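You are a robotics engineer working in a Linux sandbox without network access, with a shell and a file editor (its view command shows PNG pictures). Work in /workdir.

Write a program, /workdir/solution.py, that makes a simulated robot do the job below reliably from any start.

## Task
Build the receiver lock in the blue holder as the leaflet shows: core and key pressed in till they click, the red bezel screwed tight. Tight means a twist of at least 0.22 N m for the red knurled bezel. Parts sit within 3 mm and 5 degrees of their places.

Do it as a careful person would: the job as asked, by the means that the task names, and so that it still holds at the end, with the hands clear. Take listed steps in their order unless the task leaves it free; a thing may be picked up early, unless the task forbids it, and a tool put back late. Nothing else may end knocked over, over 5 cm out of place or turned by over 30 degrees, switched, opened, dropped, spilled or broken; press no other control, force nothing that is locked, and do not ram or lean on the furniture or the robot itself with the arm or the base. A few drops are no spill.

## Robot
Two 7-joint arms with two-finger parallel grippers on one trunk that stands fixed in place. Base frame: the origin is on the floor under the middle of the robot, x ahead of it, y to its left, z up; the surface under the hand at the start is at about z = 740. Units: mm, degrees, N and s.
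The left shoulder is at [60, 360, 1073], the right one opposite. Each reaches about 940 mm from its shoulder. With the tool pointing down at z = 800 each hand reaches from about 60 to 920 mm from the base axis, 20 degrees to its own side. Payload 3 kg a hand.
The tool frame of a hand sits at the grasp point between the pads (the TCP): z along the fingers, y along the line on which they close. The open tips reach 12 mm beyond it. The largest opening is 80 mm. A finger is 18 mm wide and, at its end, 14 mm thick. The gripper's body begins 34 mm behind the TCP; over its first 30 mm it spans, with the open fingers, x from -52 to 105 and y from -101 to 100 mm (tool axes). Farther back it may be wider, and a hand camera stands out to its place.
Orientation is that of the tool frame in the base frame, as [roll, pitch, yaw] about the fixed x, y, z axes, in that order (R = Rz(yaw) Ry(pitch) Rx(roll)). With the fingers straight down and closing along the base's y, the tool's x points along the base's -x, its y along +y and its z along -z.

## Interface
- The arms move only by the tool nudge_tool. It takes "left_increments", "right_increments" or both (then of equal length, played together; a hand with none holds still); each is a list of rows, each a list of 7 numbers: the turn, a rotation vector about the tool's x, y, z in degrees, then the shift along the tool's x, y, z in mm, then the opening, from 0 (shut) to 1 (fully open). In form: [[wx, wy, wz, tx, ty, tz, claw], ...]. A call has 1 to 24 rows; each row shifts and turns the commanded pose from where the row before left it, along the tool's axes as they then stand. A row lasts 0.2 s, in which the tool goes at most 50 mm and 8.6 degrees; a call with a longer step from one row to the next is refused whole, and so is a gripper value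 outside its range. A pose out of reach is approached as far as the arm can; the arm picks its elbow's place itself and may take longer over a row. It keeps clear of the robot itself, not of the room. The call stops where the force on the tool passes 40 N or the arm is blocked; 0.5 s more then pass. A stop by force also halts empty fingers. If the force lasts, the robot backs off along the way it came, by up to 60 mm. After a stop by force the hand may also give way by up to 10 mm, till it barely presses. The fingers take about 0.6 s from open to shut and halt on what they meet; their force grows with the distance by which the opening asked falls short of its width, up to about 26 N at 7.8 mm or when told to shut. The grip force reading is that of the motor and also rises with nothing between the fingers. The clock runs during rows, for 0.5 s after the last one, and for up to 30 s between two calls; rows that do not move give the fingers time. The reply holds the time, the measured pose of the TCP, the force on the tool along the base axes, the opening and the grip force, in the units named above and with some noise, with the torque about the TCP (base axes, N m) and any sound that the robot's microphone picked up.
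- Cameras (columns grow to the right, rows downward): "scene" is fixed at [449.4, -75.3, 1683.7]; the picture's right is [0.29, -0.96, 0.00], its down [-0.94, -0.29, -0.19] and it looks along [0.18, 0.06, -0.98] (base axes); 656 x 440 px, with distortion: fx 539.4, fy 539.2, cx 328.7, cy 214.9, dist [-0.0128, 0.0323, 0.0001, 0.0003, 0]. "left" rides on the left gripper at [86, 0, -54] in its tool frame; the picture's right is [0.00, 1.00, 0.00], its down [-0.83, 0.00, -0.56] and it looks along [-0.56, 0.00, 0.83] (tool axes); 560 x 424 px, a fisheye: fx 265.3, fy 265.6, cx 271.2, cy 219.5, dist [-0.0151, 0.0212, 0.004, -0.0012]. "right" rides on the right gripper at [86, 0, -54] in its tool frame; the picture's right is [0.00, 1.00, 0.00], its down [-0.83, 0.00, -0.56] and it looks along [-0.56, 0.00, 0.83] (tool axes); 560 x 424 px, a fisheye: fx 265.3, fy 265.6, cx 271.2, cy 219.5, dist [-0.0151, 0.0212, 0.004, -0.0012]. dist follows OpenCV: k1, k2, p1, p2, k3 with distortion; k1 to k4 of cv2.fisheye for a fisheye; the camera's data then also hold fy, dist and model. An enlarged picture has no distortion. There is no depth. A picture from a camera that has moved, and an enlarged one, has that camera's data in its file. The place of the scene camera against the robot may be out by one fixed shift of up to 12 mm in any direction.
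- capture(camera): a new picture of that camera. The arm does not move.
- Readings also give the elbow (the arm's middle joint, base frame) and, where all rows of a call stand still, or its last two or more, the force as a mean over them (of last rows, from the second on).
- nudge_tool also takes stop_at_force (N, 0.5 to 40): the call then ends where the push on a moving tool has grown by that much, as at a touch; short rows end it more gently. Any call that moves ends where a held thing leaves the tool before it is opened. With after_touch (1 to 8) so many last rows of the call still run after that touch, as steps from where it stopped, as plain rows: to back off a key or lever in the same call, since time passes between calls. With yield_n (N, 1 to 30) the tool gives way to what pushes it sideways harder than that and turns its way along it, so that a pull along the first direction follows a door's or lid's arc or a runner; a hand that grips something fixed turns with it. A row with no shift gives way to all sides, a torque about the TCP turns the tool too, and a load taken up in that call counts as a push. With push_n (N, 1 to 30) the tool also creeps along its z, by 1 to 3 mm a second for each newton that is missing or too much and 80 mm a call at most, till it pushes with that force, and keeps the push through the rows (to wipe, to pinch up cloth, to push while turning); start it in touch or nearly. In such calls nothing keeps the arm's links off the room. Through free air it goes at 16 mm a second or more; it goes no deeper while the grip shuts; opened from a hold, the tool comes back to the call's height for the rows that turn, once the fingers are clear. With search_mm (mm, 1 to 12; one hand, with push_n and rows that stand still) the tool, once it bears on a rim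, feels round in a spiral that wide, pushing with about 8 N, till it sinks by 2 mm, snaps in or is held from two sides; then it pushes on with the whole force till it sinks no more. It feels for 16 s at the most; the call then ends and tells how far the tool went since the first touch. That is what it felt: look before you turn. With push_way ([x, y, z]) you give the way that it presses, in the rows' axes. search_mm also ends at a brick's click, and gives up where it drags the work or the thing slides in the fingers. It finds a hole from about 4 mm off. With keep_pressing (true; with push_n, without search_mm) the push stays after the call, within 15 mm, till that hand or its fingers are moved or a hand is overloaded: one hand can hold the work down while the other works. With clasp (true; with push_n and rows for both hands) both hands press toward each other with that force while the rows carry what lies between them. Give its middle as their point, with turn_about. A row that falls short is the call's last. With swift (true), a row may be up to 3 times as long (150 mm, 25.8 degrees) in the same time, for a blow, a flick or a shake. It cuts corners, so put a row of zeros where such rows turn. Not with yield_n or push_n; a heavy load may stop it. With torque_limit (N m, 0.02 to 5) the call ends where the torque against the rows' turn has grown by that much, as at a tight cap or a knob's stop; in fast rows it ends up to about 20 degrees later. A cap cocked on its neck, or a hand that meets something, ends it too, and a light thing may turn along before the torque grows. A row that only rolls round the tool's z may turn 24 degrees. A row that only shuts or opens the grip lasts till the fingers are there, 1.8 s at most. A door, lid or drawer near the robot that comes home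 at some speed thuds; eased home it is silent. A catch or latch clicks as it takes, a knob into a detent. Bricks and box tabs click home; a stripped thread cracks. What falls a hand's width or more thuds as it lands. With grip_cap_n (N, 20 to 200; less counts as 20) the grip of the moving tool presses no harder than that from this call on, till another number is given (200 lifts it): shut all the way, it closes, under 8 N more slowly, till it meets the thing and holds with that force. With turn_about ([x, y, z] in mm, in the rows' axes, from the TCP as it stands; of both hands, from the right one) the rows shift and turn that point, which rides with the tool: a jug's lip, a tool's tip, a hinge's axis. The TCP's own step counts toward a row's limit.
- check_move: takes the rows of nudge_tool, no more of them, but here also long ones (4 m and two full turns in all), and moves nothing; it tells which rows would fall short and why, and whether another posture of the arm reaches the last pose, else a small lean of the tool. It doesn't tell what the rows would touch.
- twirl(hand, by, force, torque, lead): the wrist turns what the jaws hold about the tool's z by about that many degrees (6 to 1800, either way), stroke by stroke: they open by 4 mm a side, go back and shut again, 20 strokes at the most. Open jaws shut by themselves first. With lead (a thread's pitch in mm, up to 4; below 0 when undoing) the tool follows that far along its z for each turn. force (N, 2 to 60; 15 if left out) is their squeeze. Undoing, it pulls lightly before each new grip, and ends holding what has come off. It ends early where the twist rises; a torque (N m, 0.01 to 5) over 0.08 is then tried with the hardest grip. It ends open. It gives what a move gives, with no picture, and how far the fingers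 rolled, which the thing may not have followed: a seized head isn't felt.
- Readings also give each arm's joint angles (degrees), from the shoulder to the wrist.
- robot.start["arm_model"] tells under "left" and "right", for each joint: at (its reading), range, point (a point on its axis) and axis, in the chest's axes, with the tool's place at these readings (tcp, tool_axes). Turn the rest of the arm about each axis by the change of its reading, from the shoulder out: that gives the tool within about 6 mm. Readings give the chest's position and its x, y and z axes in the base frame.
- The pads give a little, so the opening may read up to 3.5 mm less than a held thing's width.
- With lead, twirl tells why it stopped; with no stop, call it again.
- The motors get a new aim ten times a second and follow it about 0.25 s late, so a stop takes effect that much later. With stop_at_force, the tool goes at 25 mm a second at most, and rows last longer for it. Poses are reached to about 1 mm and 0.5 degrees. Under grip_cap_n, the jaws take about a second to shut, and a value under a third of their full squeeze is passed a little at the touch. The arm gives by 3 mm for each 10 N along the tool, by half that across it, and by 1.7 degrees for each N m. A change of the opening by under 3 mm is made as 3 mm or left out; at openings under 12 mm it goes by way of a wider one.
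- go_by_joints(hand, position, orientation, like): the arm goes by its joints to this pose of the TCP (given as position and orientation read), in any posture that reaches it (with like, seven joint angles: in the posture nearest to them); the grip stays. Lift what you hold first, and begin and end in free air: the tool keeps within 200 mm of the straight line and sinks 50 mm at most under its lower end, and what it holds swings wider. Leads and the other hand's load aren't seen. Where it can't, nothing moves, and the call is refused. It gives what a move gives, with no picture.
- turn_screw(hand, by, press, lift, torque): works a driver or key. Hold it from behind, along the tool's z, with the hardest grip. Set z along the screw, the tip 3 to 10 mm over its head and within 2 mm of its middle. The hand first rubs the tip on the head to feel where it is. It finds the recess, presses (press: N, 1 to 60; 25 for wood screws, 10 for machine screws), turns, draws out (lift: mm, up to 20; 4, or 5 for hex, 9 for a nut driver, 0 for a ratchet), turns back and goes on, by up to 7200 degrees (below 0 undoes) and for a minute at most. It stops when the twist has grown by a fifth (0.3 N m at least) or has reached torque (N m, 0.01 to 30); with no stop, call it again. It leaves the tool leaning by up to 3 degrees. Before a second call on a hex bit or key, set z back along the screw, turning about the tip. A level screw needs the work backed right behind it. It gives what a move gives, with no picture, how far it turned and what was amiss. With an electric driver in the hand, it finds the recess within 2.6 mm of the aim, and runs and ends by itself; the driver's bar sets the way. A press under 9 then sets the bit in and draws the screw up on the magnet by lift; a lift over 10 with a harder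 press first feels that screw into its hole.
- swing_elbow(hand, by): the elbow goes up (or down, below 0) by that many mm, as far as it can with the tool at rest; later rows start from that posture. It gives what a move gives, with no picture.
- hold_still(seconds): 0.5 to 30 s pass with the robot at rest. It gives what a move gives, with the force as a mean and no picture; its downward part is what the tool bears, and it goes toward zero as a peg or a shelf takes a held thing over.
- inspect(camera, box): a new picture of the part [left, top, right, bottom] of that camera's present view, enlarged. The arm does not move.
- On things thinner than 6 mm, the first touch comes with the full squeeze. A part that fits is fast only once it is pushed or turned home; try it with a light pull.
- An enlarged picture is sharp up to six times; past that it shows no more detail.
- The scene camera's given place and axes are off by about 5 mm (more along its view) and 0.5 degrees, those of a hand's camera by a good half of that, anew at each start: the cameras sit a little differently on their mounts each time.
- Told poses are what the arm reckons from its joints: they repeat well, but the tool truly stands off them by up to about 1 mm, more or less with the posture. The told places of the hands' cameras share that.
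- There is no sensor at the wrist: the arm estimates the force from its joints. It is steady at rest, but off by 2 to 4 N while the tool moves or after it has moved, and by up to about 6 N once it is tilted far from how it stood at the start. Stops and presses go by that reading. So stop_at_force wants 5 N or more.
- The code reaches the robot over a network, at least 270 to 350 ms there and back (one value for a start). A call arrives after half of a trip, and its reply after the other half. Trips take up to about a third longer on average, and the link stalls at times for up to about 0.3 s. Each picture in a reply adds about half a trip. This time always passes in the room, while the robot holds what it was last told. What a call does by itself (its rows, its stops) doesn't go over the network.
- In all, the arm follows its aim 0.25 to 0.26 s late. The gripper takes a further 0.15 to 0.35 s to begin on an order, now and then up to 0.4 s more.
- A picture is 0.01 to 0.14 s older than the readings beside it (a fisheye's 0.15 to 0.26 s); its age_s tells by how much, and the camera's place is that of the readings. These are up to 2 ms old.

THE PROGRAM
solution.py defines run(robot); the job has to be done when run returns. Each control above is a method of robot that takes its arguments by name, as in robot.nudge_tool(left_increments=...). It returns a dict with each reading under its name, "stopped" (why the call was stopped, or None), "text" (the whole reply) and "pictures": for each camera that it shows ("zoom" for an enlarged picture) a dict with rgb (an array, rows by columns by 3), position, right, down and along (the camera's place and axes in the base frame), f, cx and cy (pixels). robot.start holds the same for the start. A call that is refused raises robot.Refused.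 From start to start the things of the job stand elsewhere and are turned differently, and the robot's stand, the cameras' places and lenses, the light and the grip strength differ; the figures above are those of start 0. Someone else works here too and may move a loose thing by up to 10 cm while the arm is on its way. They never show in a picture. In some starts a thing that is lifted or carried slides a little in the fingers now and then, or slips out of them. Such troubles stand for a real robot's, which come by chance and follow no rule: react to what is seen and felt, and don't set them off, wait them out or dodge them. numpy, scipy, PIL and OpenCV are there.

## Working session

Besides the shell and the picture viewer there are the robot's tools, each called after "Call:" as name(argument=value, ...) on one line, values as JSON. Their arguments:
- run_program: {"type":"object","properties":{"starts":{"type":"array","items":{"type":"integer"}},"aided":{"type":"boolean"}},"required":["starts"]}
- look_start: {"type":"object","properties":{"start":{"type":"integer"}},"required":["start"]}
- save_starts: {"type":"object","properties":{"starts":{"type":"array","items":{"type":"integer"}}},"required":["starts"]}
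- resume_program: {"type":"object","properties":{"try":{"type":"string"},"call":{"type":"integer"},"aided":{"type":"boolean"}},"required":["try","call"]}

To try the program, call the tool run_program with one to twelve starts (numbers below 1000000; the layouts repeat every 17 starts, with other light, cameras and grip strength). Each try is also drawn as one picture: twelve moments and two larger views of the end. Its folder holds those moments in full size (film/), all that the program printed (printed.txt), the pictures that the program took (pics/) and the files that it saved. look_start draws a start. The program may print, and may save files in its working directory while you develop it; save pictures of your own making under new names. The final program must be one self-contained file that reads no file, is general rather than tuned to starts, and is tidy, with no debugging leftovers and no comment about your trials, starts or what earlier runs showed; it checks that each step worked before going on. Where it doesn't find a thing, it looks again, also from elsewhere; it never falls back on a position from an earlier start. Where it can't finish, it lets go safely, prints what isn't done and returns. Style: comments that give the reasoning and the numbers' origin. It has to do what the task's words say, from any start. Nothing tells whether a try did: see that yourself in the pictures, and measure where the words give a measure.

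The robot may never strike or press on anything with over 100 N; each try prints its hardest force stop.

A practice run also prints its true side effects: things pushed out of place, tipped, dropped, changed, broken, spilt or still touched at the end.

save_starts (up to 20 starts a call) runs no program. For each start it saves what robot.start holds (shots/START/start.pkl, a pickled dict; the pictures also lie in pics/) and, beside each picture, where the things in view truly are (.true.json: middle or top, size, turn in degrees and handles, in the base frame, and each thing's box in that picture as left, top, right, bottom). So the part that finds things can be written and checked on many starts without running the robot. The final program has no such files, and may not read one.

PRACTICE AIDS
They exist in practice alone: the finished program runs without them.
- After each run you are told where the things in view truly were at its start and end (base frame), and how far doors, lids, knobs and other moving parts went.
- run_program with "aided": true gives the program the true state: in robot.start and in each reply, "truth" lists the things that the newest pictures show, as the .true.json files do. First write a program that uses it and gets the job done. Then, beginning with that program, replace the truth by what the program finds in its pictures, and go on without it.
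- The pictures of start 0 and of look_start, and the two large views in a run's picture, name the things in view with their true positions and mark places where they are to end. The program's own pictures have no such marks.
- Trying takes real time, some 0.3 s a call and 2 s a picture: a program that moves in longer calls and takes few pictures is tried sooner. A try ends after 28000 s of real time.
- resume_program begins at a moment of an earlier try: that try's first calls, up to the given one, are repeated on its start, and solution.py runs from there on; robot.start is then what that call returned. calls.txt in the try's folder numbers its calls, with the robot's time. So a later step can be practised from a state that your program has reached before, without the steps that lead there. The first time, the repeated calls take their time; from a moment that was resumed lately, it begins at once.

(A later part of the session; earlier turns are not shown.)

```bash
cd /workdir && ls dev runs && wc -l dev/*.py
```

```text
dev:
__pycache__
build.py
exp.py
lib0.py
main.py
meas.py
models_dev.py
mont.py
p1_geometry.py
p2_models.py
p3_vision.py
p5_arm.py
p6_grips.py
p7_job.py
p9_dev.py
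parts_dev.py
rec.py
t1.py
t10.py
t2.py
t3.py
t4.py
t5.py
t6.py
t7.py
t8.py
t9.py

runs:
002_start1
003_start12
004_start12
005_start12
006_start29
007_start6
008_start6
009_start5
009_start8
010_start0
010_start8
011_start0
     4 dev/build.py
    79 dev/exp.py
    63 dev/lib0.py
  1541 dev/main.py
    15 dev/meas.py
    67 dev/models_dev.py
    16 dev/mont.py
   361 dev/p1_geometry.py
   149 dev/p2_models.py
   261 dev/p3_vision.py
   321 dev/p5_arm.py
   149 dev/p6_grips.py
   278 dev/p7_job.py
    10 dev/p9_dev.py
    47 dev/parts_dev.py
    31 dev/rec.py
    36 dev/t1.py
    19 dev/t10.py
    11 dev/t2.py
    32 dev/t3.py
    10 dev/t4.py
    66 dev/t5.py
    17 dev/t6.py
    20 dev/t7.py
    21 dev/t8.py
     8 dev/t9.py
  3632 total
```

```bash
cd /workdir && cat dev/p1_geometry.py dev/p2_models.py
```

```text
import math
from functools import cache, cached_property
from itertools import product

import cv2
import numpy as np
from scipy.ndimage import map_coordinates
from scipy.sparse import csr_matrix
from scipy.spatial.transform import Rotation

# ----------------------------------------------------------------------------
# Poses: 4 x 4 matrices, in mm and degrees
# ----------------------------------------------------------------------------

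X, Y, Z = np.eye(3)


def unit(v):
    v = np.asarray(v, float)
    return v / (np.linalg.norm(v, axis=-1, keepdims=True) + 1e-12)


def shift(x=0.0, y=0.0, z=0.0):
    pose = np.eye(4)
    pose[:3, 3] = x, y, z
    return pose


def turn(axis, degrees):
    pose = np.eye(4)
    pose[:3, :3] = cv2.Rodrigues(np.radians(degrees) * np.asarray(axis, float))[0]
    return pose


def frame(x, y, z, origin=(0, 0, 0)):
    pose = np.eye(4)
    pose[:3] = np.stack([x, y, z, origin], axis=1)
    return pose


def inverse(pose):
    back = np.eye(4)
    back[:3, :3] = pose[:3, :3].T
    back[:3, 3] = -pose[:3, :3].T @ pose[:3, 3]
    return back


def apply(pose, points):
    return np.asarray(points, float) @ pose[:3, :3].T + pose[:3, 3]


def turn_of(pose):
    """The pose's rotation vector, in degrees."""
    return Rotation.from_matrix(pose[:3, :3]).as_rotvec(degrees=True)


def angle_between(a, b):
    return math.degrees(math.acos(np.clip(unit(a) @ unit(b), -1, 1)))


def heading(v):
    return math.degrees(math.atan2(v[1], v[0]))


def wrap(degrees, period=360.0):
    return (degrees + period / 2) % period - period / 2


def about(point, motion):
    """The motion, made about a point instead of the origin."""
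    return shift(*point) @ motion @ shift(*-np.asarray(point, float))


def twist(step):
    """The motion for six numbers: a rotation vector in radians and a shift."""
    return shift(*step[3:]) @ turn(step[:3], math.degrees(1))


# ----------------------------------------------------------------------------
# Shapes: they give edges to match in pictures and distances to keep clear of
# ----------------------------------------------------------------------------

CONVEX, CONCAVE, SMOOTH, ALWAYS = range(4)


def rectangle(x0, x1, y0, y1, radius=0.0):
    if not radius:
        return [(x0, y0), (x1, y0), (x1, y1), (x0, y1)]
    centres = rectangle(x0 + radius, x1 - radius, y0 + radius, y1 - radius)
    return [(x + radius * math.cos(a), y + radius * math.sin(a))
            for k, (x, y) in enumerate(centres)
            for a in np.radians(180 + 90 * k + np.linspace(0, 90, 5))]


def stations(length, spacing):
    """Fractions of a length, about one spacing apart and clear of its ends."""
    count = max(1, round(length / spacing))
    return (np.arange(count) + 0.5) / count


class Solid:
    """An anticlockwise outline, drawn out over a span of z or, with no span, turned about z.

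    A cut is taken away from the other solids of its shape. A blunt solid has no edges to go by.
    """

    def __init__(self, outline, span=None, pose=np.eye(4), cut=False, blunt=False):
        self.outline, self.span = np.array(outline, float), span
        self.pose, self.cut, self.blunt = pose, cut, blunt
        self.sides = np.roll(self.outline, -1, axis=0) - self.outline
        self.normals = unit(self.sides[:, ::-1] * [1, -1])
        (x0, y0), (x1, y1) = self.outline.min(axis=0), self.outline.max(axis=0)
        limits = ((x0, x1), (y0, y1), span) if span else ((-x1, x1), (-x1, x1), (y0, y1))
        corners = apply(pose, np.stack(np.meshgrid(*limits), axis=-1).reshape(-1, 3))
        self.low, self.high = corners.min(axis=0), corners.max(axis=0)

    @cached_property
    def table(self):
        """Signed distance to the outline on a grid that reaches 15 mm beyond it."""
        low, high = self.outline.min(axis=0) - 15, self.outline.max(axis=0) + 15
        cell = max(0.2, (high - low).max() / 250)
        grid = np.stack(np.meshgrid(*[np.arange(a, b, cell) for a, b in zip(low, high)],
                                    indexing="ij"), axis=-1)
        nearest, inside = np.full(grid.shape[:2], 1e9), np.zeros(grid.shape[:2], bool)
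        for start, side in zip(self.outline, self.sides):
            offset = grid - start
            if side[1]:
                part = offset[..., 1] / side[1]
                within = (offset[..., 1] >= 0) != (offset[..., 1] >= side[1])
                inside ^= within & (offset[..., 0] < part * side[0])
            if self.span or start[0] or side[0]:  # the axis of a turned solid is no surface
                foot = np.clip(offset @ side / (side @ side), 0, 1)[..., None] * side
                nearest = np.minimum(nearest, np.linalg.norm(offset - foot, axis=-1))
        return low, cell, np.where(inside, -nearest, nearest)

    def distance(self, points):
        local = apply(inverse(self.pose), points).T
        flat = local[:2] if self.span else np.stack([np.hypot(local[0], local[1]), local[2]])
        low, cell, table = self.table
        index = (flat - low[:, None]) / cell
        held = np.clip(index, 0, np.array(table.shape)[:, None] - 1)
        distance = map_coordinates(table, held, order=1) + cell * np.hypot(*(index - held))
        if not self.span:
            return distance
        ends = np.maximum(self.span[0] - local[2], local[2] - self.span[1])
        return np.where((distance > 0) & (ends > 0), np.hypot(distance, ends),
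                        np.maximum(distance, ends))

    def edges(self, spacing):
        """Rows of point, direction, the normals of the two faces that meet there, and kind."""
        rows = []
        for k, (corner, side) in enumerate(zip(self.outline, self.sides)):
            before, after = self.normals[k - 1], self.normals[k]
            kind = CONVEX if before @ side < 0 else CONCAVE
            if self.span:
                z0, z1 = self.span
                kind = SMOOTH if before @ after > 0.9 else kind
                for s in stations(z1 - z0, spacing):
                    rows.append([*corner, z0 + s * (z1 - z0), *Z, *before, 0, *after, 0, kind])
                for s in stations(np.linalg.norm(side), spacing):
                    for z, face in ((z0, -Z), (z1, Z)):
                        rows.append([*(corner + s * side), z, *unit(side), 0, *after, 0, *face,
                                     CONVEX])
            elif corner[0] > 0:
                for a in 2 * np.pi * stations(2 * np.pi * corner[0], spacing):
                    c, s = math.cos(a), math.sin(a)
                    rows.append([v for r, z in (corner,) for v in (r * c, r * s, z)] + [-s, c, 0]
                                + [v for r, z in (before, after) for v in (r * c, r * s, z)]
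                                + [kind])
        rows = np.array(rows)
        rows[:, :12] = (rows[:, :12].reshape(-1, 3) @ self.pose[:3, :3].T).reshape(-1, 12)
        rows[:, :3] += self.pose[:3, 3]
        if self.cut:
            rows[:, 12] = ALWAYS
        return rows

    def meridian(self, spacing):
        """Rows of point, direction and normal along the outline."""
        return np.array([[*(corner + s * side), *unit(side), *normal]
                         for corner, side, normal in zip(self.outline, self.sides, self.normals)
                         for s in stations(np.linalg.norm(side), spacing)])

    def skin(self, spacing):
        """Points spread over the surface, corners included."""
        rim = np.vstack([self.outline, self.meridian(spacing)[:, :2]])
        if self.span:
            levels = np.linspace(*self.span, 2 + int((self.span[1] - self.span[0]) / spacing))
            grid = np.stack(np.meshgrid(*[a + (b - a) * stations(b - a, spacing) for a, b in
                                          zip(rim.min(axis=0), rim.max(axis=0))]), axis=-1)
            points = [(*p, z) for p in rim for z in levels]
            points += [(*p, z) for p in grid.reshape(-1, 2) for z in self.span]
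        else:
            points = [(r * math.cos(a), r * math.sin(a), z) for r, z in rim
                      for a in 2 * np.pi * stations(2 * np.pi * r, spacing)]
        points = apply(self.pose, points)
        return points[np.abs(self.distance(points)) < 0.05 * spacing + 0.1]


def block(x0, x1, y0, y1, z0, z1, radius=0.0, **more):
    return Solid(rectangle(x0, x1, y0, y1, radius), (z0, z1), **more)


class Shape:
    """Solids less cuts.

    The spacing is that of the edge points and sets the detail. The period is the turn about z
    after which the shape looks the same; it is 0 for a round one.
    """

    def __init__(self, solids, spacing=0.8, period=360):
        self.solids, self.spacing, self.period = solids, spacing, period
        self.low = np.min([s.low for s in solids if not s.cut], axis=0)
        self.high = np.max([s.high for s in solids if not s.cut], axis=0)
        self.middle = (self.low + self.high) / 2
        self.radius = np.linalg.norm(self.high - self.low) / 2

    def distance(self, points):
        distance = np.min([s.distance(points) for s in self.solids if not s.cut], axis=0)
        for solid in self.solids:
            if solid.cut:
                distance = np.maximum(distance, -solid.distance(points))
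        return distance

    def on_surface(self, points):
        return np.abs(self.distance(points)) < 0.3

    @cached_property
    def skin(self):
        points = np.vstack([s.skin(2.5 * self.spacing) for s in self.solids if not s.cut])
        return points[self.on_surface(points)]

    @cached_property
    def creases(self):
        rows = np.vstack([s.edges(self.spacing) for s in self.solids if not s.blunt])
        for solid in self.solids:
            if solid.cut:
                rows = rows[(rows[:, 12] == ALWAYS) | (solid.distance(rows[:, :3]) > -0.07)]
        points = rows[:, :3]
        # Where two solids join flush, or a cut runs out into the air, nothing is to be seen:
        # there the distance is the same on both sides of the line, across it and in depth.
        across = [rows[:, 6:9], rows[:, 9:12]]
        bend = sum(self.distance(points + 0.7 * n) + self.distance(points - 0.7 * n)
                   - 2 * self.distance(points) for n in across)
        sharp = (np.abs(bend) > 0.08) | (rows[:, 12] == SMOOTH)
        return rows[self.on_surface(points) & sharp]

    @cached_property
    def flanks(self):
        """The outer faces of the turned solids, whose contours depend on the viewpoint."""
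        rows = [s.meridian(self.spacing) for s in self.solids if not s.span and not s.cut]
        rows = np.vstack(rows) if rows else np.zeros((0, 6))
        return rows[rows[:, 4] > 0.1]

    @cached_property
    def voxels(self):
        """What is solid, shrunk so far that a grazing line of sight passes."""
        cell = 0.4 * self.spacing
        solid = np.zeros(np.ceil((self.high - self.low) / cell).astype(int) + 1, bool)
        for part in sorted(self.solids, key=lambda s: s.cut):
            first = np.maximum((part.low - self.low) / cell - 1, 0).astype(int)
            last = np.minimum((part.high - self.low) / cell + 2, solid.shape).astype(int)
            box = tuple(slice(a, b) for a, b in zip(first, last))
            depth = -part.distance(np.mgrid[box].reshape(3, -1).T * cell + self.low)
            depth = depth.reshape(last - first)
            if part.cut:
                solid[box] &= depth < -0.8 * cell
            else:
                solid[box] |= depth > 0.8 * cell
        return cell, solid

    def hides(self, points, eye):
        """Whether this shape lies between each point and the eye."""
        rays = unit(eye - points) + 1e-9
        a, b = (self.low - points) / rays, (self.high - points) / rays
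        enter = np.maximum(np.minimum(a, b).max(axis=1), 0)
        leave = np.maximum(a, b).min(axis=1)
        covered, crossing = np.zeros(len(points), bool), enter < leave
        if crossing.any():
            cell, solid = self.voxels
            enter, leave = enter[crossing, None], leave[crossing, None]
            count = min(60, 2 + int((leave - enter).max() / self.spacing))
            along = enter + (leave - enter) * stations(count, 1) ** 1.3
            samples = points[crossing, None] + along[..., None] * rays[crossing, None]
            index = np.rint((samples - self.low) / cell).astype(int)
            covered[crossing] = solid[index[..., 0], index[..., 1], index[..., 2]].any(axis=1)
        return covered

    def edges_from(self, eye):
        """Points and directions of the edges and contours that show from there."""
        rows = self.creases
        sight = eye - rows[:, :3]
        facing = sum((sight * rows[:, k:k + 3]).sum(axis=1) > 0 for k in (6, 9))
        shown = np.choose(rows[:, 12].astype(int), [facing > 0, facing == 2, facing == 1, True])
        found = [rows[shown, :6]]
        r, z, dr, dz, nr, nz = self.flanks.T
        cosine = (r - nz * (eye[2] - z) / nr) / max(math.hypot(eye[0], eye[1]), 1e-6)
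        for side in (-1, 1):
            a = math.atan2(eye[1], eye[0]) + side * np.arccos(np.clip(cosine, -1, 1))
            c, s = np.cos(a), np.sin(a)
            found.append(np.stack([r * c, r * s, z, dr * c, dr * s, dz], 1)[np.abs(cosine) < 1])
        found = np.vstack(found)
        found = found[~self.hides(found[:, :3], eye)]
        return found[:, :3], found[:, 3:]


class Lines:
    """Straight edges that always show; they stand in for a shape in a fit."""

    def __init__(self, ends, spacing):
        self.spacing = spacing
        self.rows = np.array([[*(a + s * (b - a)), *unit(b - a)] for a, b in np.array(ends, float)
                              for s in stations(np.linalg.norm(b - a), spacing)])
        self.middle = self.rows[:, :3].mean(axis=0)

    def edges_from(self, _eye):
        return self.rows[:, :3], self.rows[:, 3:]


class Group:
    """(shape, pose) pairs that move as one; they stand in for a shape in a fit."""

    def __init__(self, members):
        self.members, self.spacing = members, members[0][0].spacing
        self.middle = np.mean([apply(pose, shape.middle) for shape, pose in members], axis=0)

    def edges_from(self, eye):
        found = []
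        for shape, pose in self.members:
            points, directions = shape.edges_from(apply(inverse(pose), eye))
            points, directions = apply(pose, points), directions @ pose[:3, :3].T
            shown = ~hidden([m for m in self.members if m[0] is not shape], points, eye)
            found.append(np.hstack([points, directions])[shown])
        found = np.vstack(found)
        return found[:, :3], found[:, 3:]


def hidden(things, points, eye):
    """Whether any of the (shape, pose) pairs lies between each point and the eye."""
    covered = np.zeros(len(points), bool)
    for shape, pose in things:
        back = inverse(pose)
        covered[~covered] = shape.hides(apply(back, points[~covered]), apply(back, eye))
    return covered


def clearance(poses, points, things, limit=20.0):
    """For each pose, how near the points carried by it come to the (shape, pose) pairs."""
    poses = np.reshape(poses, (-1, 4, 4))
    nearest = np.full(len(poses), limit)
    middle = points.mean(axis=0)
    radius = np.linalg.norm(points - middle, axis=1).max()
    for shape, pose in things:
        relative = inverse(pose) @ poses
        centres = relative[:, :3, :3] @ middle + relative[:, :3, 3]
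        outside = centres - np.clip(centres, shape.low, shape.high)
        near = np.flatnonzero(np.linalg.norm(outside, axis=1) < radius + limit)
        local = points @ relative[near, :3, :3].transpose(0, 2, 1) + relative[near, None, :3, 3]
        close = ((local > shape.low - limit) & (local < shape.high + limit)).all(axis=2)
        if close.any():
            np.minimum.at(nearest, near[np.nonzero(close)[0]], shape.distance(local[close]))
    return nearest
# ----------------------------------------------------------------------------
# The things, in mm, as measured in enlarged pictures taken from several sides.
# A part's z is its axis, pointing up as it is built in; its x lies along the holder.
# ----------------------------------------------------------------------------

TABLE_Z = 740.0
TABLE = (Shape([block(0, 1500, -1000, 1000, -200, 0)]), shift(z=TABLE_Z))
ALONG_X = frame(Y, Z, X)  # for outlines in y and z
ALONG_Y = frame(X, Z, -Y)  # for outlines in x and z


def both_sides(half):
    """An outline from its right half, which runs upward."""
    return half + [(-x, y) for x, y in reversed(half) if x]


def v_rest(x, y, half):
    return Solid(both_sides(half), (x - 3.05, x + 3.05), shift(y=y) @ ALONG_X)


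POCKET_X = -57.5
HOLDER = Shape([
    block(-102.5, 102.5, -45, 45, 0, 15, blunt=True), block(-81.55, -33.45, -21.05, 21.05, 15, 19.8),
    Solid([(POCKET_X + x, y) for x, y in [
        (24.05, 10.25), (24.05, 21.05), (-24.05, 21.05), (-24.05, -21.05), (24.05, -21.05),
        (24.05, -10.25), (18.7, -10.25), (18.7, -15.7), (-18.7, -15.7), (-18.7, 15.7),
        (18.7, 15.7), (18.7, 10.25)]], (19.8, 30)),
    *[v_rest(x, 0, [(15.1, 15), (15.1, 31.8), (12.1, 31.8), (0, 19.5)]) for x in (1.55, 45.55)],
    block(48.65, 98.7, -7.1, 7.1, 15, 18.5)], spacing=1.5)

BOARD = Shape([
    block(-120, 120, -110, 110, 0, 9),
    block(59, 91, -77, -53, 9, 23), block(74, 102, -4, 24, 9, 21), block(-34, -6, -4, 24, 9, 16),
    *[v_rest(x, 78, [(16, 9), (16, 24), (10, 24), (0, 13.7)]) for x in (-22, 30)]], spacing=2.5)

LEAFLET = Shape([Solid([(-96.5, 0), (96.5, 0), (38, 265)], (-210, 210), ALONG_X)], spacing=6)

SHELL = Shape([
    block(-18, 18, -15, 15, 0, 24, radius=4),
    Solid([(10.1, 24), (14.96, 24), (14.96, 49), (13.96, 50), (12.9, 50), (12.9, 59.3), (12.2, 60),
           (10.9, 60), (10.1, 59.2)]),
    Solid([(0, -18), (6, -18), (6, 18), (0, 18)], pose=shift(z=11) @ ALONG_X, cut=True),
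    Solid([(0, 20), (10.1, 20), (10.1, 25), (0, 25)], cut=True, blunt=True),
    block(-2.46, 2.46, 9.8, 12.9, 55.8, 60.1, cut=True),
    block(-2.46, 2.46, -12.9, -9.8, 55.8, 60.1, cut=True)], period=180)

PIN = Shape([Solid([
    (0, 0), (3.6, 0), (5, 2), (5, 7.5), (3.2, 7.5), (3.2, 16.6), (5, 16.6), (5, 30.4), (7.2, 30.4),
    (8, 31.2), (8, 119.9), (11.9, 119.9), (11.9, 128.3), (10.2, 130), (0, 130)])], 1.0, period=0)

PLUNGER = Shape([Solid([
    (0, 0), (2.2, 0), (3.2, 1), (3.2, 5.3), (8.88, 5.3), (9.87, 6.3), (9.87, 18.7), (9.27, 19.3),
    (0, 19.3)])], period=0)

BARREL = Shape([
    Solid([(6.53, 0), (8.88, 0), (9.9, 1), (9.9, 26), (7.35, 26), (6.53, 25.2)]),
    block(-1.85, 1.85, 9.6, 12.35, 22, 26), block(-1.85, 1.85, -12.35, -9.6, 22, 26),
    block(6.2, 9.9, -2, 2, 22.5, 26.1, cut=True), block(-9.9, -6.2, -2, 2, 22.5, 26.1, cut=True)],
    period=180)

CORE = Shape([
    Solid([(0, 0), (4.85, 0), (6.2, 1.36), (6.2, 4), (5.7, 4), (5.7, 5.1), (6.2, 5.1), (6.2, 22),
           (9.5, 22), (9.5, 23.75), (7.62, 23.75), (7.62, 26), (7.42, 26), (7.42, 31.3), (6.85, 32),
           (0, 32)]),
    block(6, 9.35, -1.4, 1.4, 19, 22), block(-9.35, -6, -1.4, 1.4, 19, 22),
    block(-4.05, 4.05, -1.35, 1.35, 8, 32.05, cut=True)], period=180)

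BOOT = Shape([Solid([
    (15.2, 1), (16.2, 0), (17.3, 0), (17.9, 0.6), (17.9, 25.4), (17.3, 26), (16.2, 26),
    (15.2, 25)])], period=0)

BEZEL = Shape([Solid([
    (13.3, 0), (17.5, 0), (18.03, 0.5), (18.03, 13.6), (16.63, 15), (8.55, 15), (8.55, 12.5),
    (13.3, 12.5)])], period=0)

KEY = Shape([
    Solid(both_sides([(6.8, 28.2), (11.8, 33.2), (11.8, 48.8), (7.5, 53)]), (-2.87, 2.87), ALONG_Y),
    Solid(both_sides([(1, 0), (3.07, 3), (3.07, 24.2), (6.55, 24.2), (6.55, 28.2)]), (-1, 1),
          ALONG_Y)], period=180)

# The gripper, in the tool frame; one finger, with its pad's face at y = 0.
TIP_Z = 12.2
FINGER = Shape([
    Solid(both_sides([(8.6, -6.3), (8.6, 7.5), (7.2, 10.8), (4, TIP_Z)]), (-14.3, 0), ALONG_Y),
    Solid([(8.2, -6.3), (17.5, -22), (11, -23), (11, -34), (26, -34), (26, -22), (16, -6.3)],
          (-9.5, 9.5), ALONG_X)], spacing=1.2)
HAND = Shape([
    block(-19, 19, -101, 101, -108, -34), block(-52, -28, -17, 17, -80, -44),
    block(78, 111, -16, 16, -84, -46), block(19, 95, -8, 8, -98, -66),
    block(-30, 30, -90, 90, -160, -108), Solid([(0, -300), (46, -300), (46, -108), (0, -108)])],
    spacing=5)
MOUNT = shift(86, 0, -54) @ turn(Y, -34.22) @ turn(Z, 90)  # the hand's camera, as it is told
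DOWN = frame(-X, Y, -Z)  # fingers down, camera toward the robot


def finger_poses(tool, opening):
    return [tool @ side @ shift(y=opening / 2) for side in (np.eye(4), turn(Z, 180))]


def hand_outline(tool, opening):
    return [(HAND, tool)] + [(FINGER, pose) for pose in finger_poses(tool, opening)]


def pad_lines(opening):
    """The borders of the black pads and of the white fingertips, as the hand's camera sees them."""
    ends = np.array([
        [(-7.6, 8.16, -6.3), (7.6, 8.16, -6.3)], [(8.6, 9.39, -5.3), (8.6, 9.39, 7)],
        [(8.6, 14.29, -5.3), (8.6, 14.29, 7)], [(-8.6, 0.5, -6.3), (-8.6, 7.6, -6.3)],
        [(8.6, 0.5, -6.3), (8.6, 9, -6.3)], [(8.6, 1, 8.95), (8.6, 13.3, 8.95)]])
    ends[..., 1] += opening / 2
    return Lines([*ends, *(ends * [1, -1, 1])], spacing=0.5)


class Part:
    """How a part is handled.

    zones: where pads may press, as (from z, to z, width, roll); at roll 0 they close along y,
        and None stands for any roll.
    hold: the grip for building it in, as (height on the axis, the tool's z there, leans).
    seat: its place when built in, in the frame of the shell.
    mouth: how far above that place it may first touch the rest.
    drop: how far above that place it is guided well enough to be let go.
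    stances: the leans of its axis at which it rests on the table.
    """

    def __init__(self, name, shape, zones, hold, seat, mouth, drop, stances):
        self.name, self.shape, self.zones, self.hold = name, shape, zones, hold
        self.seat, self.mouth, self.drop, self.stances = seat, mouth, drop, stances


LEANS = (0, -10, 10, -20, 20, -30, 30)
PIN_STROKE = 33  # the pin is laid on the rests with its tip 2.6 mm short of the shell
SHELL_SEAT = shift(POCKET_X, 0, 19.8)  # in the frame of the holder
PARTS = [  # in the order of the leaflet
    Part("shell", SHELL, [(25, 49, 30, None), (1, 23, 30, 0), (1, 23, 36, 90), (51, 59, 25.8, None)],
         (42, 3, LEANS), shift(), 10.2, 0, (0, 90, 180)),
    Part("pin", PIN, [(45, 110, 16, None)], (70, 3, (90, -90, 75, -75, 105, -105)),
         shift(18 - 30.4, 0, 11) @ ALONG_X, 8, 0, (87.5,)),
    Part("plunger", PLUNGER, [(6.3, 18.7, 19.7, None)], (15.5, 9, (0,)),
         shift(z=14.7), 45.3, 35.5, (0, 90, 180)),
    Part("barrel", BARREL, [(1, 26, 19.8, None)], (22.2, 9, (0,)),
         shift(z=34), 26, 12, (0, 90, 180)),
    Part("core", CORE, [(24, 31.4, 15, None), (1.4, 21, 12.4, None)], (27.8, 9, (0,)),
         shift(z=38), 22, 3, (0, 81, 180)),
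    Part("boot", BOOT, [(1, 25, 35.8, None)], (15, 9, (0,)), shift(z=24), 46, 28, (0, 90, 180)),
    Part("bezel", BEZEL, [(0.5, 13.6, 36, None)], (6.5, 9, (0,)),
         shift(z=49.5), 20.5, 11, (0, 180)),
    Part("key", KEY, [(29, 52, 5.8, 0), (33, 49, 23.6, 90)], (44, 3, LEANS),
         shift(z=45.8), 24.2, 0, (90,))]
```

```bash
cd /workdir && cat dev/p3_vision.py
```

```text
# ----------------------------------------------------------------------------
# Pictures, and fitting a shape's edges to them
# ----------------------------------------------------------------------------


def camera_pose(picture):
    axes = frame(picture["right"], picture["down"], picture["along"], picture["position"])
    axes[:3, :3] = Rotation.from_matrix(axes[:3, :3]).as_matrix()
    return axes


def pixels(lens, local):
    """Where points, given in the camera's axes, appear in its picture."""
    x, y, z = np.moveaxis(np.asarray(local, float), -1, 0)
    if lens.get("model") == "fisheye":
        r = np.hypot(x, y) + 1e-9
        angle = np.arctan2(r, z)
        scale = angle * np.polyval([*lens["dist"][::-1], 1], angle ** 2) / r
    else:
        scale = 1 / np.maximum(z, 1e-3)
    return np.stack([lens["cx"] + lens["f"] * x * scale,
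                     lens["cy"] + lens.get("fy", lens["f"]) * y * scale], axis=-1)


def sample(image, places, outside=0):
    places = np.clip(places, -1e4, 1e4).astype(np.float32)
    return cv2.remap(image, places[..., 0], places[..., 1], cv2.INTER_LINEAR,
                     borderValue=(outside,) * 3)


def gradient_tensor(image, blur):
    """Products of the colour gradient (xx, xy, yy), in units of what counts as an edge."""
    smooth = cv2.GaussianBlur(image.astype(np.float32), (0, 0), blur)
    gx, gy = (cv2.Sobel(smooth, cv2.CV_32F, k, 1 - k, scale=0.125) for k in (1, 0))
    tensor = np.stack([(a * b).mean(axis=2) for a, b in ((gx, gx), (gx, gy), (gy, gy))], axis=2)
    grain = math.sqrt(np.median(tensor[..., 0] + tensor[..., 2]))
    # A step of 4 % of the brightness counts, so that dark things get their due.
    level = 1.5 * grain + 0.04 * (smooth.mean(axis=2, keepdims=True) + 15) / (2.5 * blur)
    return tensor / level ** 2


def edge_strength(tensor, normals):
    """0 to 1 for an edge across the normal; edges over 30 degrees askew count nothing."""
    nx, ny = normals[..., 0], normals[..., 1]
    across = tensor[..., 0] * nx * nx + 2 * tensor[..., 1] * nx * ny + tensor[..., 2] * ny * ny
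    return np.maximum(4 * across - 3 * (tensor[..., 0] + tensor[..., 2]), 0)


class View:
    """A picture, the pose of its camera, and the (shape, pose) pairs that may hide things."""

    def __init__(self, picture, pose, screens=()):
        self.lens, self.rgb, self.pose, self.screens = picture, picture["rgb"], pose, list(screens)
        self.tensors = {}

    @property
    def eye(self):
        return self.pose[:3, 3]

    def project(self, points):
        return pixels(self.lens, apply(inverse(self.pose), points))

    def shows(self, points, screens=()):
        height, width = self.rgb.shape[:2]
        u, v = self.project(points).T
        shown = (u > 3) & (v > 3) & (u < width - 4) & (v < height - 4)
        shown[shown] = ~hidden([*self.screens, *screens], points[shown], self.eye)
        return shown

    def edges_of(self, shape, pose, screens=()):
        """The shape's edge points and directions, in its own frame, that this picture shows."""
        points, directions = shape.edges_from(apply(inverse(pose), self.eye))
        shown = self.shows(apply(pose, points), screens)
        return points[shown], directions[shown]

    def match(self, points, directions, reach):
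        """For each edge point: the way across it, how far off (mm) an edge lies, how clearly."""
        sight = points - self.eye
        ways = np.cross(directions, unit(sight))
        seen_length = np.linalg.norm(ways, axis=1)
        ways = unit(ways)
        places = self.project(points)
        tangents = unit(self.project(points + directions) - places)
        normals = tangents[:, ::-1] * [1, -1]
        gain = ((self.project(points + ways) - places) * normals).sum(axis=1)  # pixels a mm
        stride = 2 ** max(0, math.ceil(math.log2(reach * np.median(np.abs(gain)) / 9)))
        if stride not in self.tensors:
            self.tensors[stride] = gradient_tensor(self.rgb, 0.4 + 0.7 * stride)
        offsets = stride * np.arange(-12.0, 13.0)
        tensor = sample(self.tensors[stride], places[:, None] + offsets[:, None] * normals[:, None])
        power = np.sqrt(edge_strength(tensor, normals[:, None]))
        left, middle, right = power[:, :-2], power[:, 1:-1], power[:, 2:]
        peaks = (middle > left) & (middle >= right)
        fraction = 0.5 * (right - left) / np.where(peaks, 2 * middle - left - right, 1e9)
        gaps = (offsets[1:-1] + stride * fraction) / np.where(gain, gain, 1e-9)[:, None]
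        merit = peaks * middle ** 2 / (middle ** 2 + 1) * np.exp(-(gaps / reach) ** 2)
        best = np.arange(len(points)), merit.argmax(axis=1)
        return ways, gaps[best], merit[best], seen_length


class Fit:
    """A pose with its evidence: the share of the edges found, and their length in mm."""

    def __init__(self, pose, share=0.0, length=0.0, weight=None, slips=()):
        self.pose, self.share, self.length = pose, share, length
        self.weight, self.slips = weight, slips

    @property
    def score(self):
        # Clutter alone matches about a third of any edges; only what is above that counts.
        return (self.share - 0.35) * self.length if self.length else -np.inf


def fit_shape(shape, pose, views, reach=2.0, finest=0.25, trust=(20.0, 10.0), axes=np.eye(3),
              slip=0.4, screens=()):
    """Move the pose till the shape's edges lie on the pictures' edges.

    The search narrows from reach to finest (mm). trust says how far the given pose may be
    out, in degrees and mm, each as one number or as one for each of the axes. Every view may
    slip by about so many mm, since the arm's true place is off by that, differently each time.
    """
    first, count = pose, len(views)
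    spread = np.concatenate([np.radians(np.broadcast_to(trust[0], 3)),
                             np.broadcast_to(trust[1], 3)])
    to_axes = np.kron(np.eye(2), axes.T) / spread[:, None]
    slips = np.zeros((count, 3))
    rounds = max(1, math.ceil(math.log(reach / finest) / math.log(1.5)) + 1)
    for k, width in enumerate([*np.geomspace(reach, finest, rounds), finest, finest]):
        if k % 3 == 0:
            shown = [view.edges_of(shape, pose, screens) for view in views]
        middle = apply(pose, shape.middle)
        blocks, gaps, merits, lengths = [], [], [], []
        for n, (view, (points, directions)) in enumerate(zip(views, shown)):
            if len(points) < 5:
                continue
            points = apply(pose, points)
            ways, gap, merit, length = view.match(points + slips[n], directions @ pose[:3, :3].T,
                                                  width)
            rows = np.zeros((len(points), 6 + 3 * count))
            rows[:, :3], rows[:, 3:6] = np.cross(points - middle, ways), ways
            rows[:, 6 + 3 * n:9 + 3 * n] = ways
            blocks.append(rows), gaps.append(gap), merits.append(merit), lengths.append(length)
        if not blocks:
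            return Fit(first)
        rows, gaps = np.vstack(blocks), np.concatenate(gaps)
        merits, lengths = np.concatenate(merits), np.concatenate(lengths)
        drift = np.concatenate([np.radians(turn_of(pose @ inverse(first))),
                                middle - apply(first, shape.middle)])
        prior = np.eye(6 + 3 * count) / slip ** 2
        prior[:6, :6] = to_axes.T @ to_axes
        pull = -prior @ np.concatenate([drift, slips.ravel()])
        step = np.zeros(len(prior))
        for _ in range(3):
            misfit = (gaps - rows @ step) / (0.5 * width)
            weights = merits * lengths / (1 + misfit ** 2) / width ** 2
            weight = rows.T @ (rows * weights[:, None])
            step = np.linalg.solve(weight + prior, rows.T @ (weights * gaps) + pull)
        pose = about(middle, twist(step[:6])) @ pose
        slips += step[6:].reshape(count, 3)
    return Fit(pose, merits @ lengths / lengths.sum(), shape.spacing * lengths.sum(),
               weight[:6, :6], slips)


@cache
def template(shape, tilt, roll):
    """Edge points, their headings and the length that each stands for, on the search's grid.

    The shape is rolled about its z, tilted about x and seen down the z axis from 250 mm.
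    Edges that lie side by side within a cell of the grid count once.
    """
    attitude = turn(X, tilt) @ turn(Z, roll) @ shift(*-shape.middle)
    points, directions = shape.edges_from(apply(inverse(attitude), 250 * Z))
    points, ahead = (apply(attitude, p) for p in (points, points + directions))
    points, ahead = (p[:, :2] / (1 - p[:, 2:] / 250) for p in (points, ahead))
    ways = ahead - points
    lengths, ways, size = shape.spacing * np.linalg.norm(ways, axis=1), unit(ways), shape.radius / 16
    near = np.exp(-0.5 * ((points[:, None] - points) ** 2).sum(axis=2) / size ** 2)
    crowding = (near * (ways @ ways.T) ** 4) @ lengths / (2.5 * size)
    lengths = np.cumsum(lengths / np.maximum(crowding, 1))
    kept = np.searchsorted(lengths, lengths[-1] * stations(120, 1))
    return points[kept], np.arctan2(ways[kept, 1], ways[kept, 0]), lengths[-1] / 120


def guess_poses(shape, view, centre, spread, count=6, tilts=(0, 180)):
    """Rough poses, best first, for a shape whose middle shows within the spread of the centre.

    All attitudes whose axis leans by so many degrees (tilts) are tried, in steps of 10 to 15
    degrees, on a grid that is as coarse as these steps.
    """
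    back = unit(view.eye - centre)
    side = unit(np.cross(back, [0.1, 1, 0.05]))
    plane = frame(side, np.cross(back, side), back, centre)
    cell = shape.radius / 16
    reach = math.ceil(spread / cell)
    half = reach + 19
    steps = (np.arange(3 * (2 * half + 1)) - 3 * half - 1) * cell / 3
    grid = np.stack([*np.meshgrid(steps, steps), np.zeros((len(steps),) * 2)], axis=-1)
    places = view.project(apply(plane, grid))
    coarseness = np.linalg.norm(places[0, 0] - places[-1, -1]) / len(steps)
    rgb = cv2.GaussianBlur(view.rgb, (0, 0), 0.3 * coarseness)
    tensor = gradient_tensor(cv2.remap(rgb, places.astype(np.float32), None, cv2.INTER_LINEAR,
                                       borderMode=cv2.BORDER_REPLICATE), 0.8)
    maps, busy = [], cv2.medianBlur(tensor[..., 0] + tensor[..., 2], 5)
    for a in np.arange(12) * np.pi / 12:
        power = edge_strength(tensor, np.array([-math.sin(a), math.cos(a)])).astype(np.float32)
        # Shading on round metal is broad; only what stands out from its surroundings is an edge.
        power = cv2.dilate(power / (power + 1 + busy), np.ones((3, 3)))
        maps.append(cv2.GaussianBlur(power, (0, 0), 1.5)[1::3, 1::3])
    # One row for each heading and place of an edge point, one column for each shift of the shape.
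    width = 2 * reach + 1
    table = np.lib.stride_tricks.sliding_window_view(np.array(maps), (width, width), axis=(1, 2))
    table = table.reshape(-1, width ** 2) - np.float32(0.25)
    spins = np.radians(np.arange(0, 360, 10))
    turns = np.array([plane @ turn(Z, math.degrees(spin)) for spin in spins])
    found = []
    for tilt in range(0, 181, 15):
        for roll in range(0, shape.period if 0 < tilt < 180 else 1, 15) or [0]:
            attitudes = turns @ turn(X, tilt) @ turn(Z, roll)
            lean = np.degrees(np.arccos(np.clip(attitudes[:, 2, 2], -1, 1)))
            kept = np.flatnonzero((lean > tilts[0] - 10) & (lean < tilts[1] + 10))
            if not len(kept):
                continue
            points, headings, length = template(shape, tilt, roll)
            spots = (points @ [1, 1j]) * np.exp(1j * spins[kept, None]) / cell
            columns, rows = (np.clip(np.rint(v) + 19, 0, 38) for v in (spots.real, spots.imag))
            ways = np.rint((headings + spins[kept, None]) * 12 / np.pi) % 12
            index = ((ways * 39 + rows) * 39 + columns).astype(int).ravel()
            scores = csr_matrix((np.full(len(index), length, np.float32), index,
                                 len(points) * np.arange(len(kept) + 1)),
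                                (len(kept), len(table))) @ table
            found += [(row.max(), row.argmax(), attitudes[k]) for k, row in zip(kept, scores)]
    poses = []
    for _, place, attitude in sorted(found, key=lambda entry: -entry[0])[:400]:
        row, column = np.array(divmod(place, width)) - reach
        pose = shift(*(cell * (column * plane[:3, 0] + row * plane[:3, 1]))) @ attitude \
            @ shift(*-shape.middle)
        if all(difference(shape, pose, other) > 0.35 * shape.radius for other in poses):
            poses.append(pose)
            if len(poses) == count:
                break
    return poses


def difference(shape, a, b):
    """About how far the shape's surface moves between two poses, its symmetry apart."""
    step = inverse(a) @ b
    lean = angle_between(step[:3, 2], Z)
    roll = wrap(math.degrees(math.atan2(step[1, 0] - step[0, 1], step[0, 0] + step[1, 1])),
                shape.period) if shape.period else 0
    return np.linalg.norm(apply(step, shape.middle) - shape.middle) \
        + 0.7 * shape.radius * math.radians(math.hypot(lean, roll))


def best_fit(shape, poses, views, reach=3.0, **options):
    """The best of the fits that start from these poses."""
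    fit = max((fit_shape(shape, pose, views, reach, **options) for pose in poses),
              key=lambda fit: fit.score)
    if shape in (BARREL, CORE):  # their lugs are too small to draw the fit round from afar
        fit = max((fit_shape(shape, fit.pose @ turn(Z, roll), views, 1.2, **options)
                   for roll in range(0, 180, 15)), key=lambda fit: fit.score)
    return fit
```

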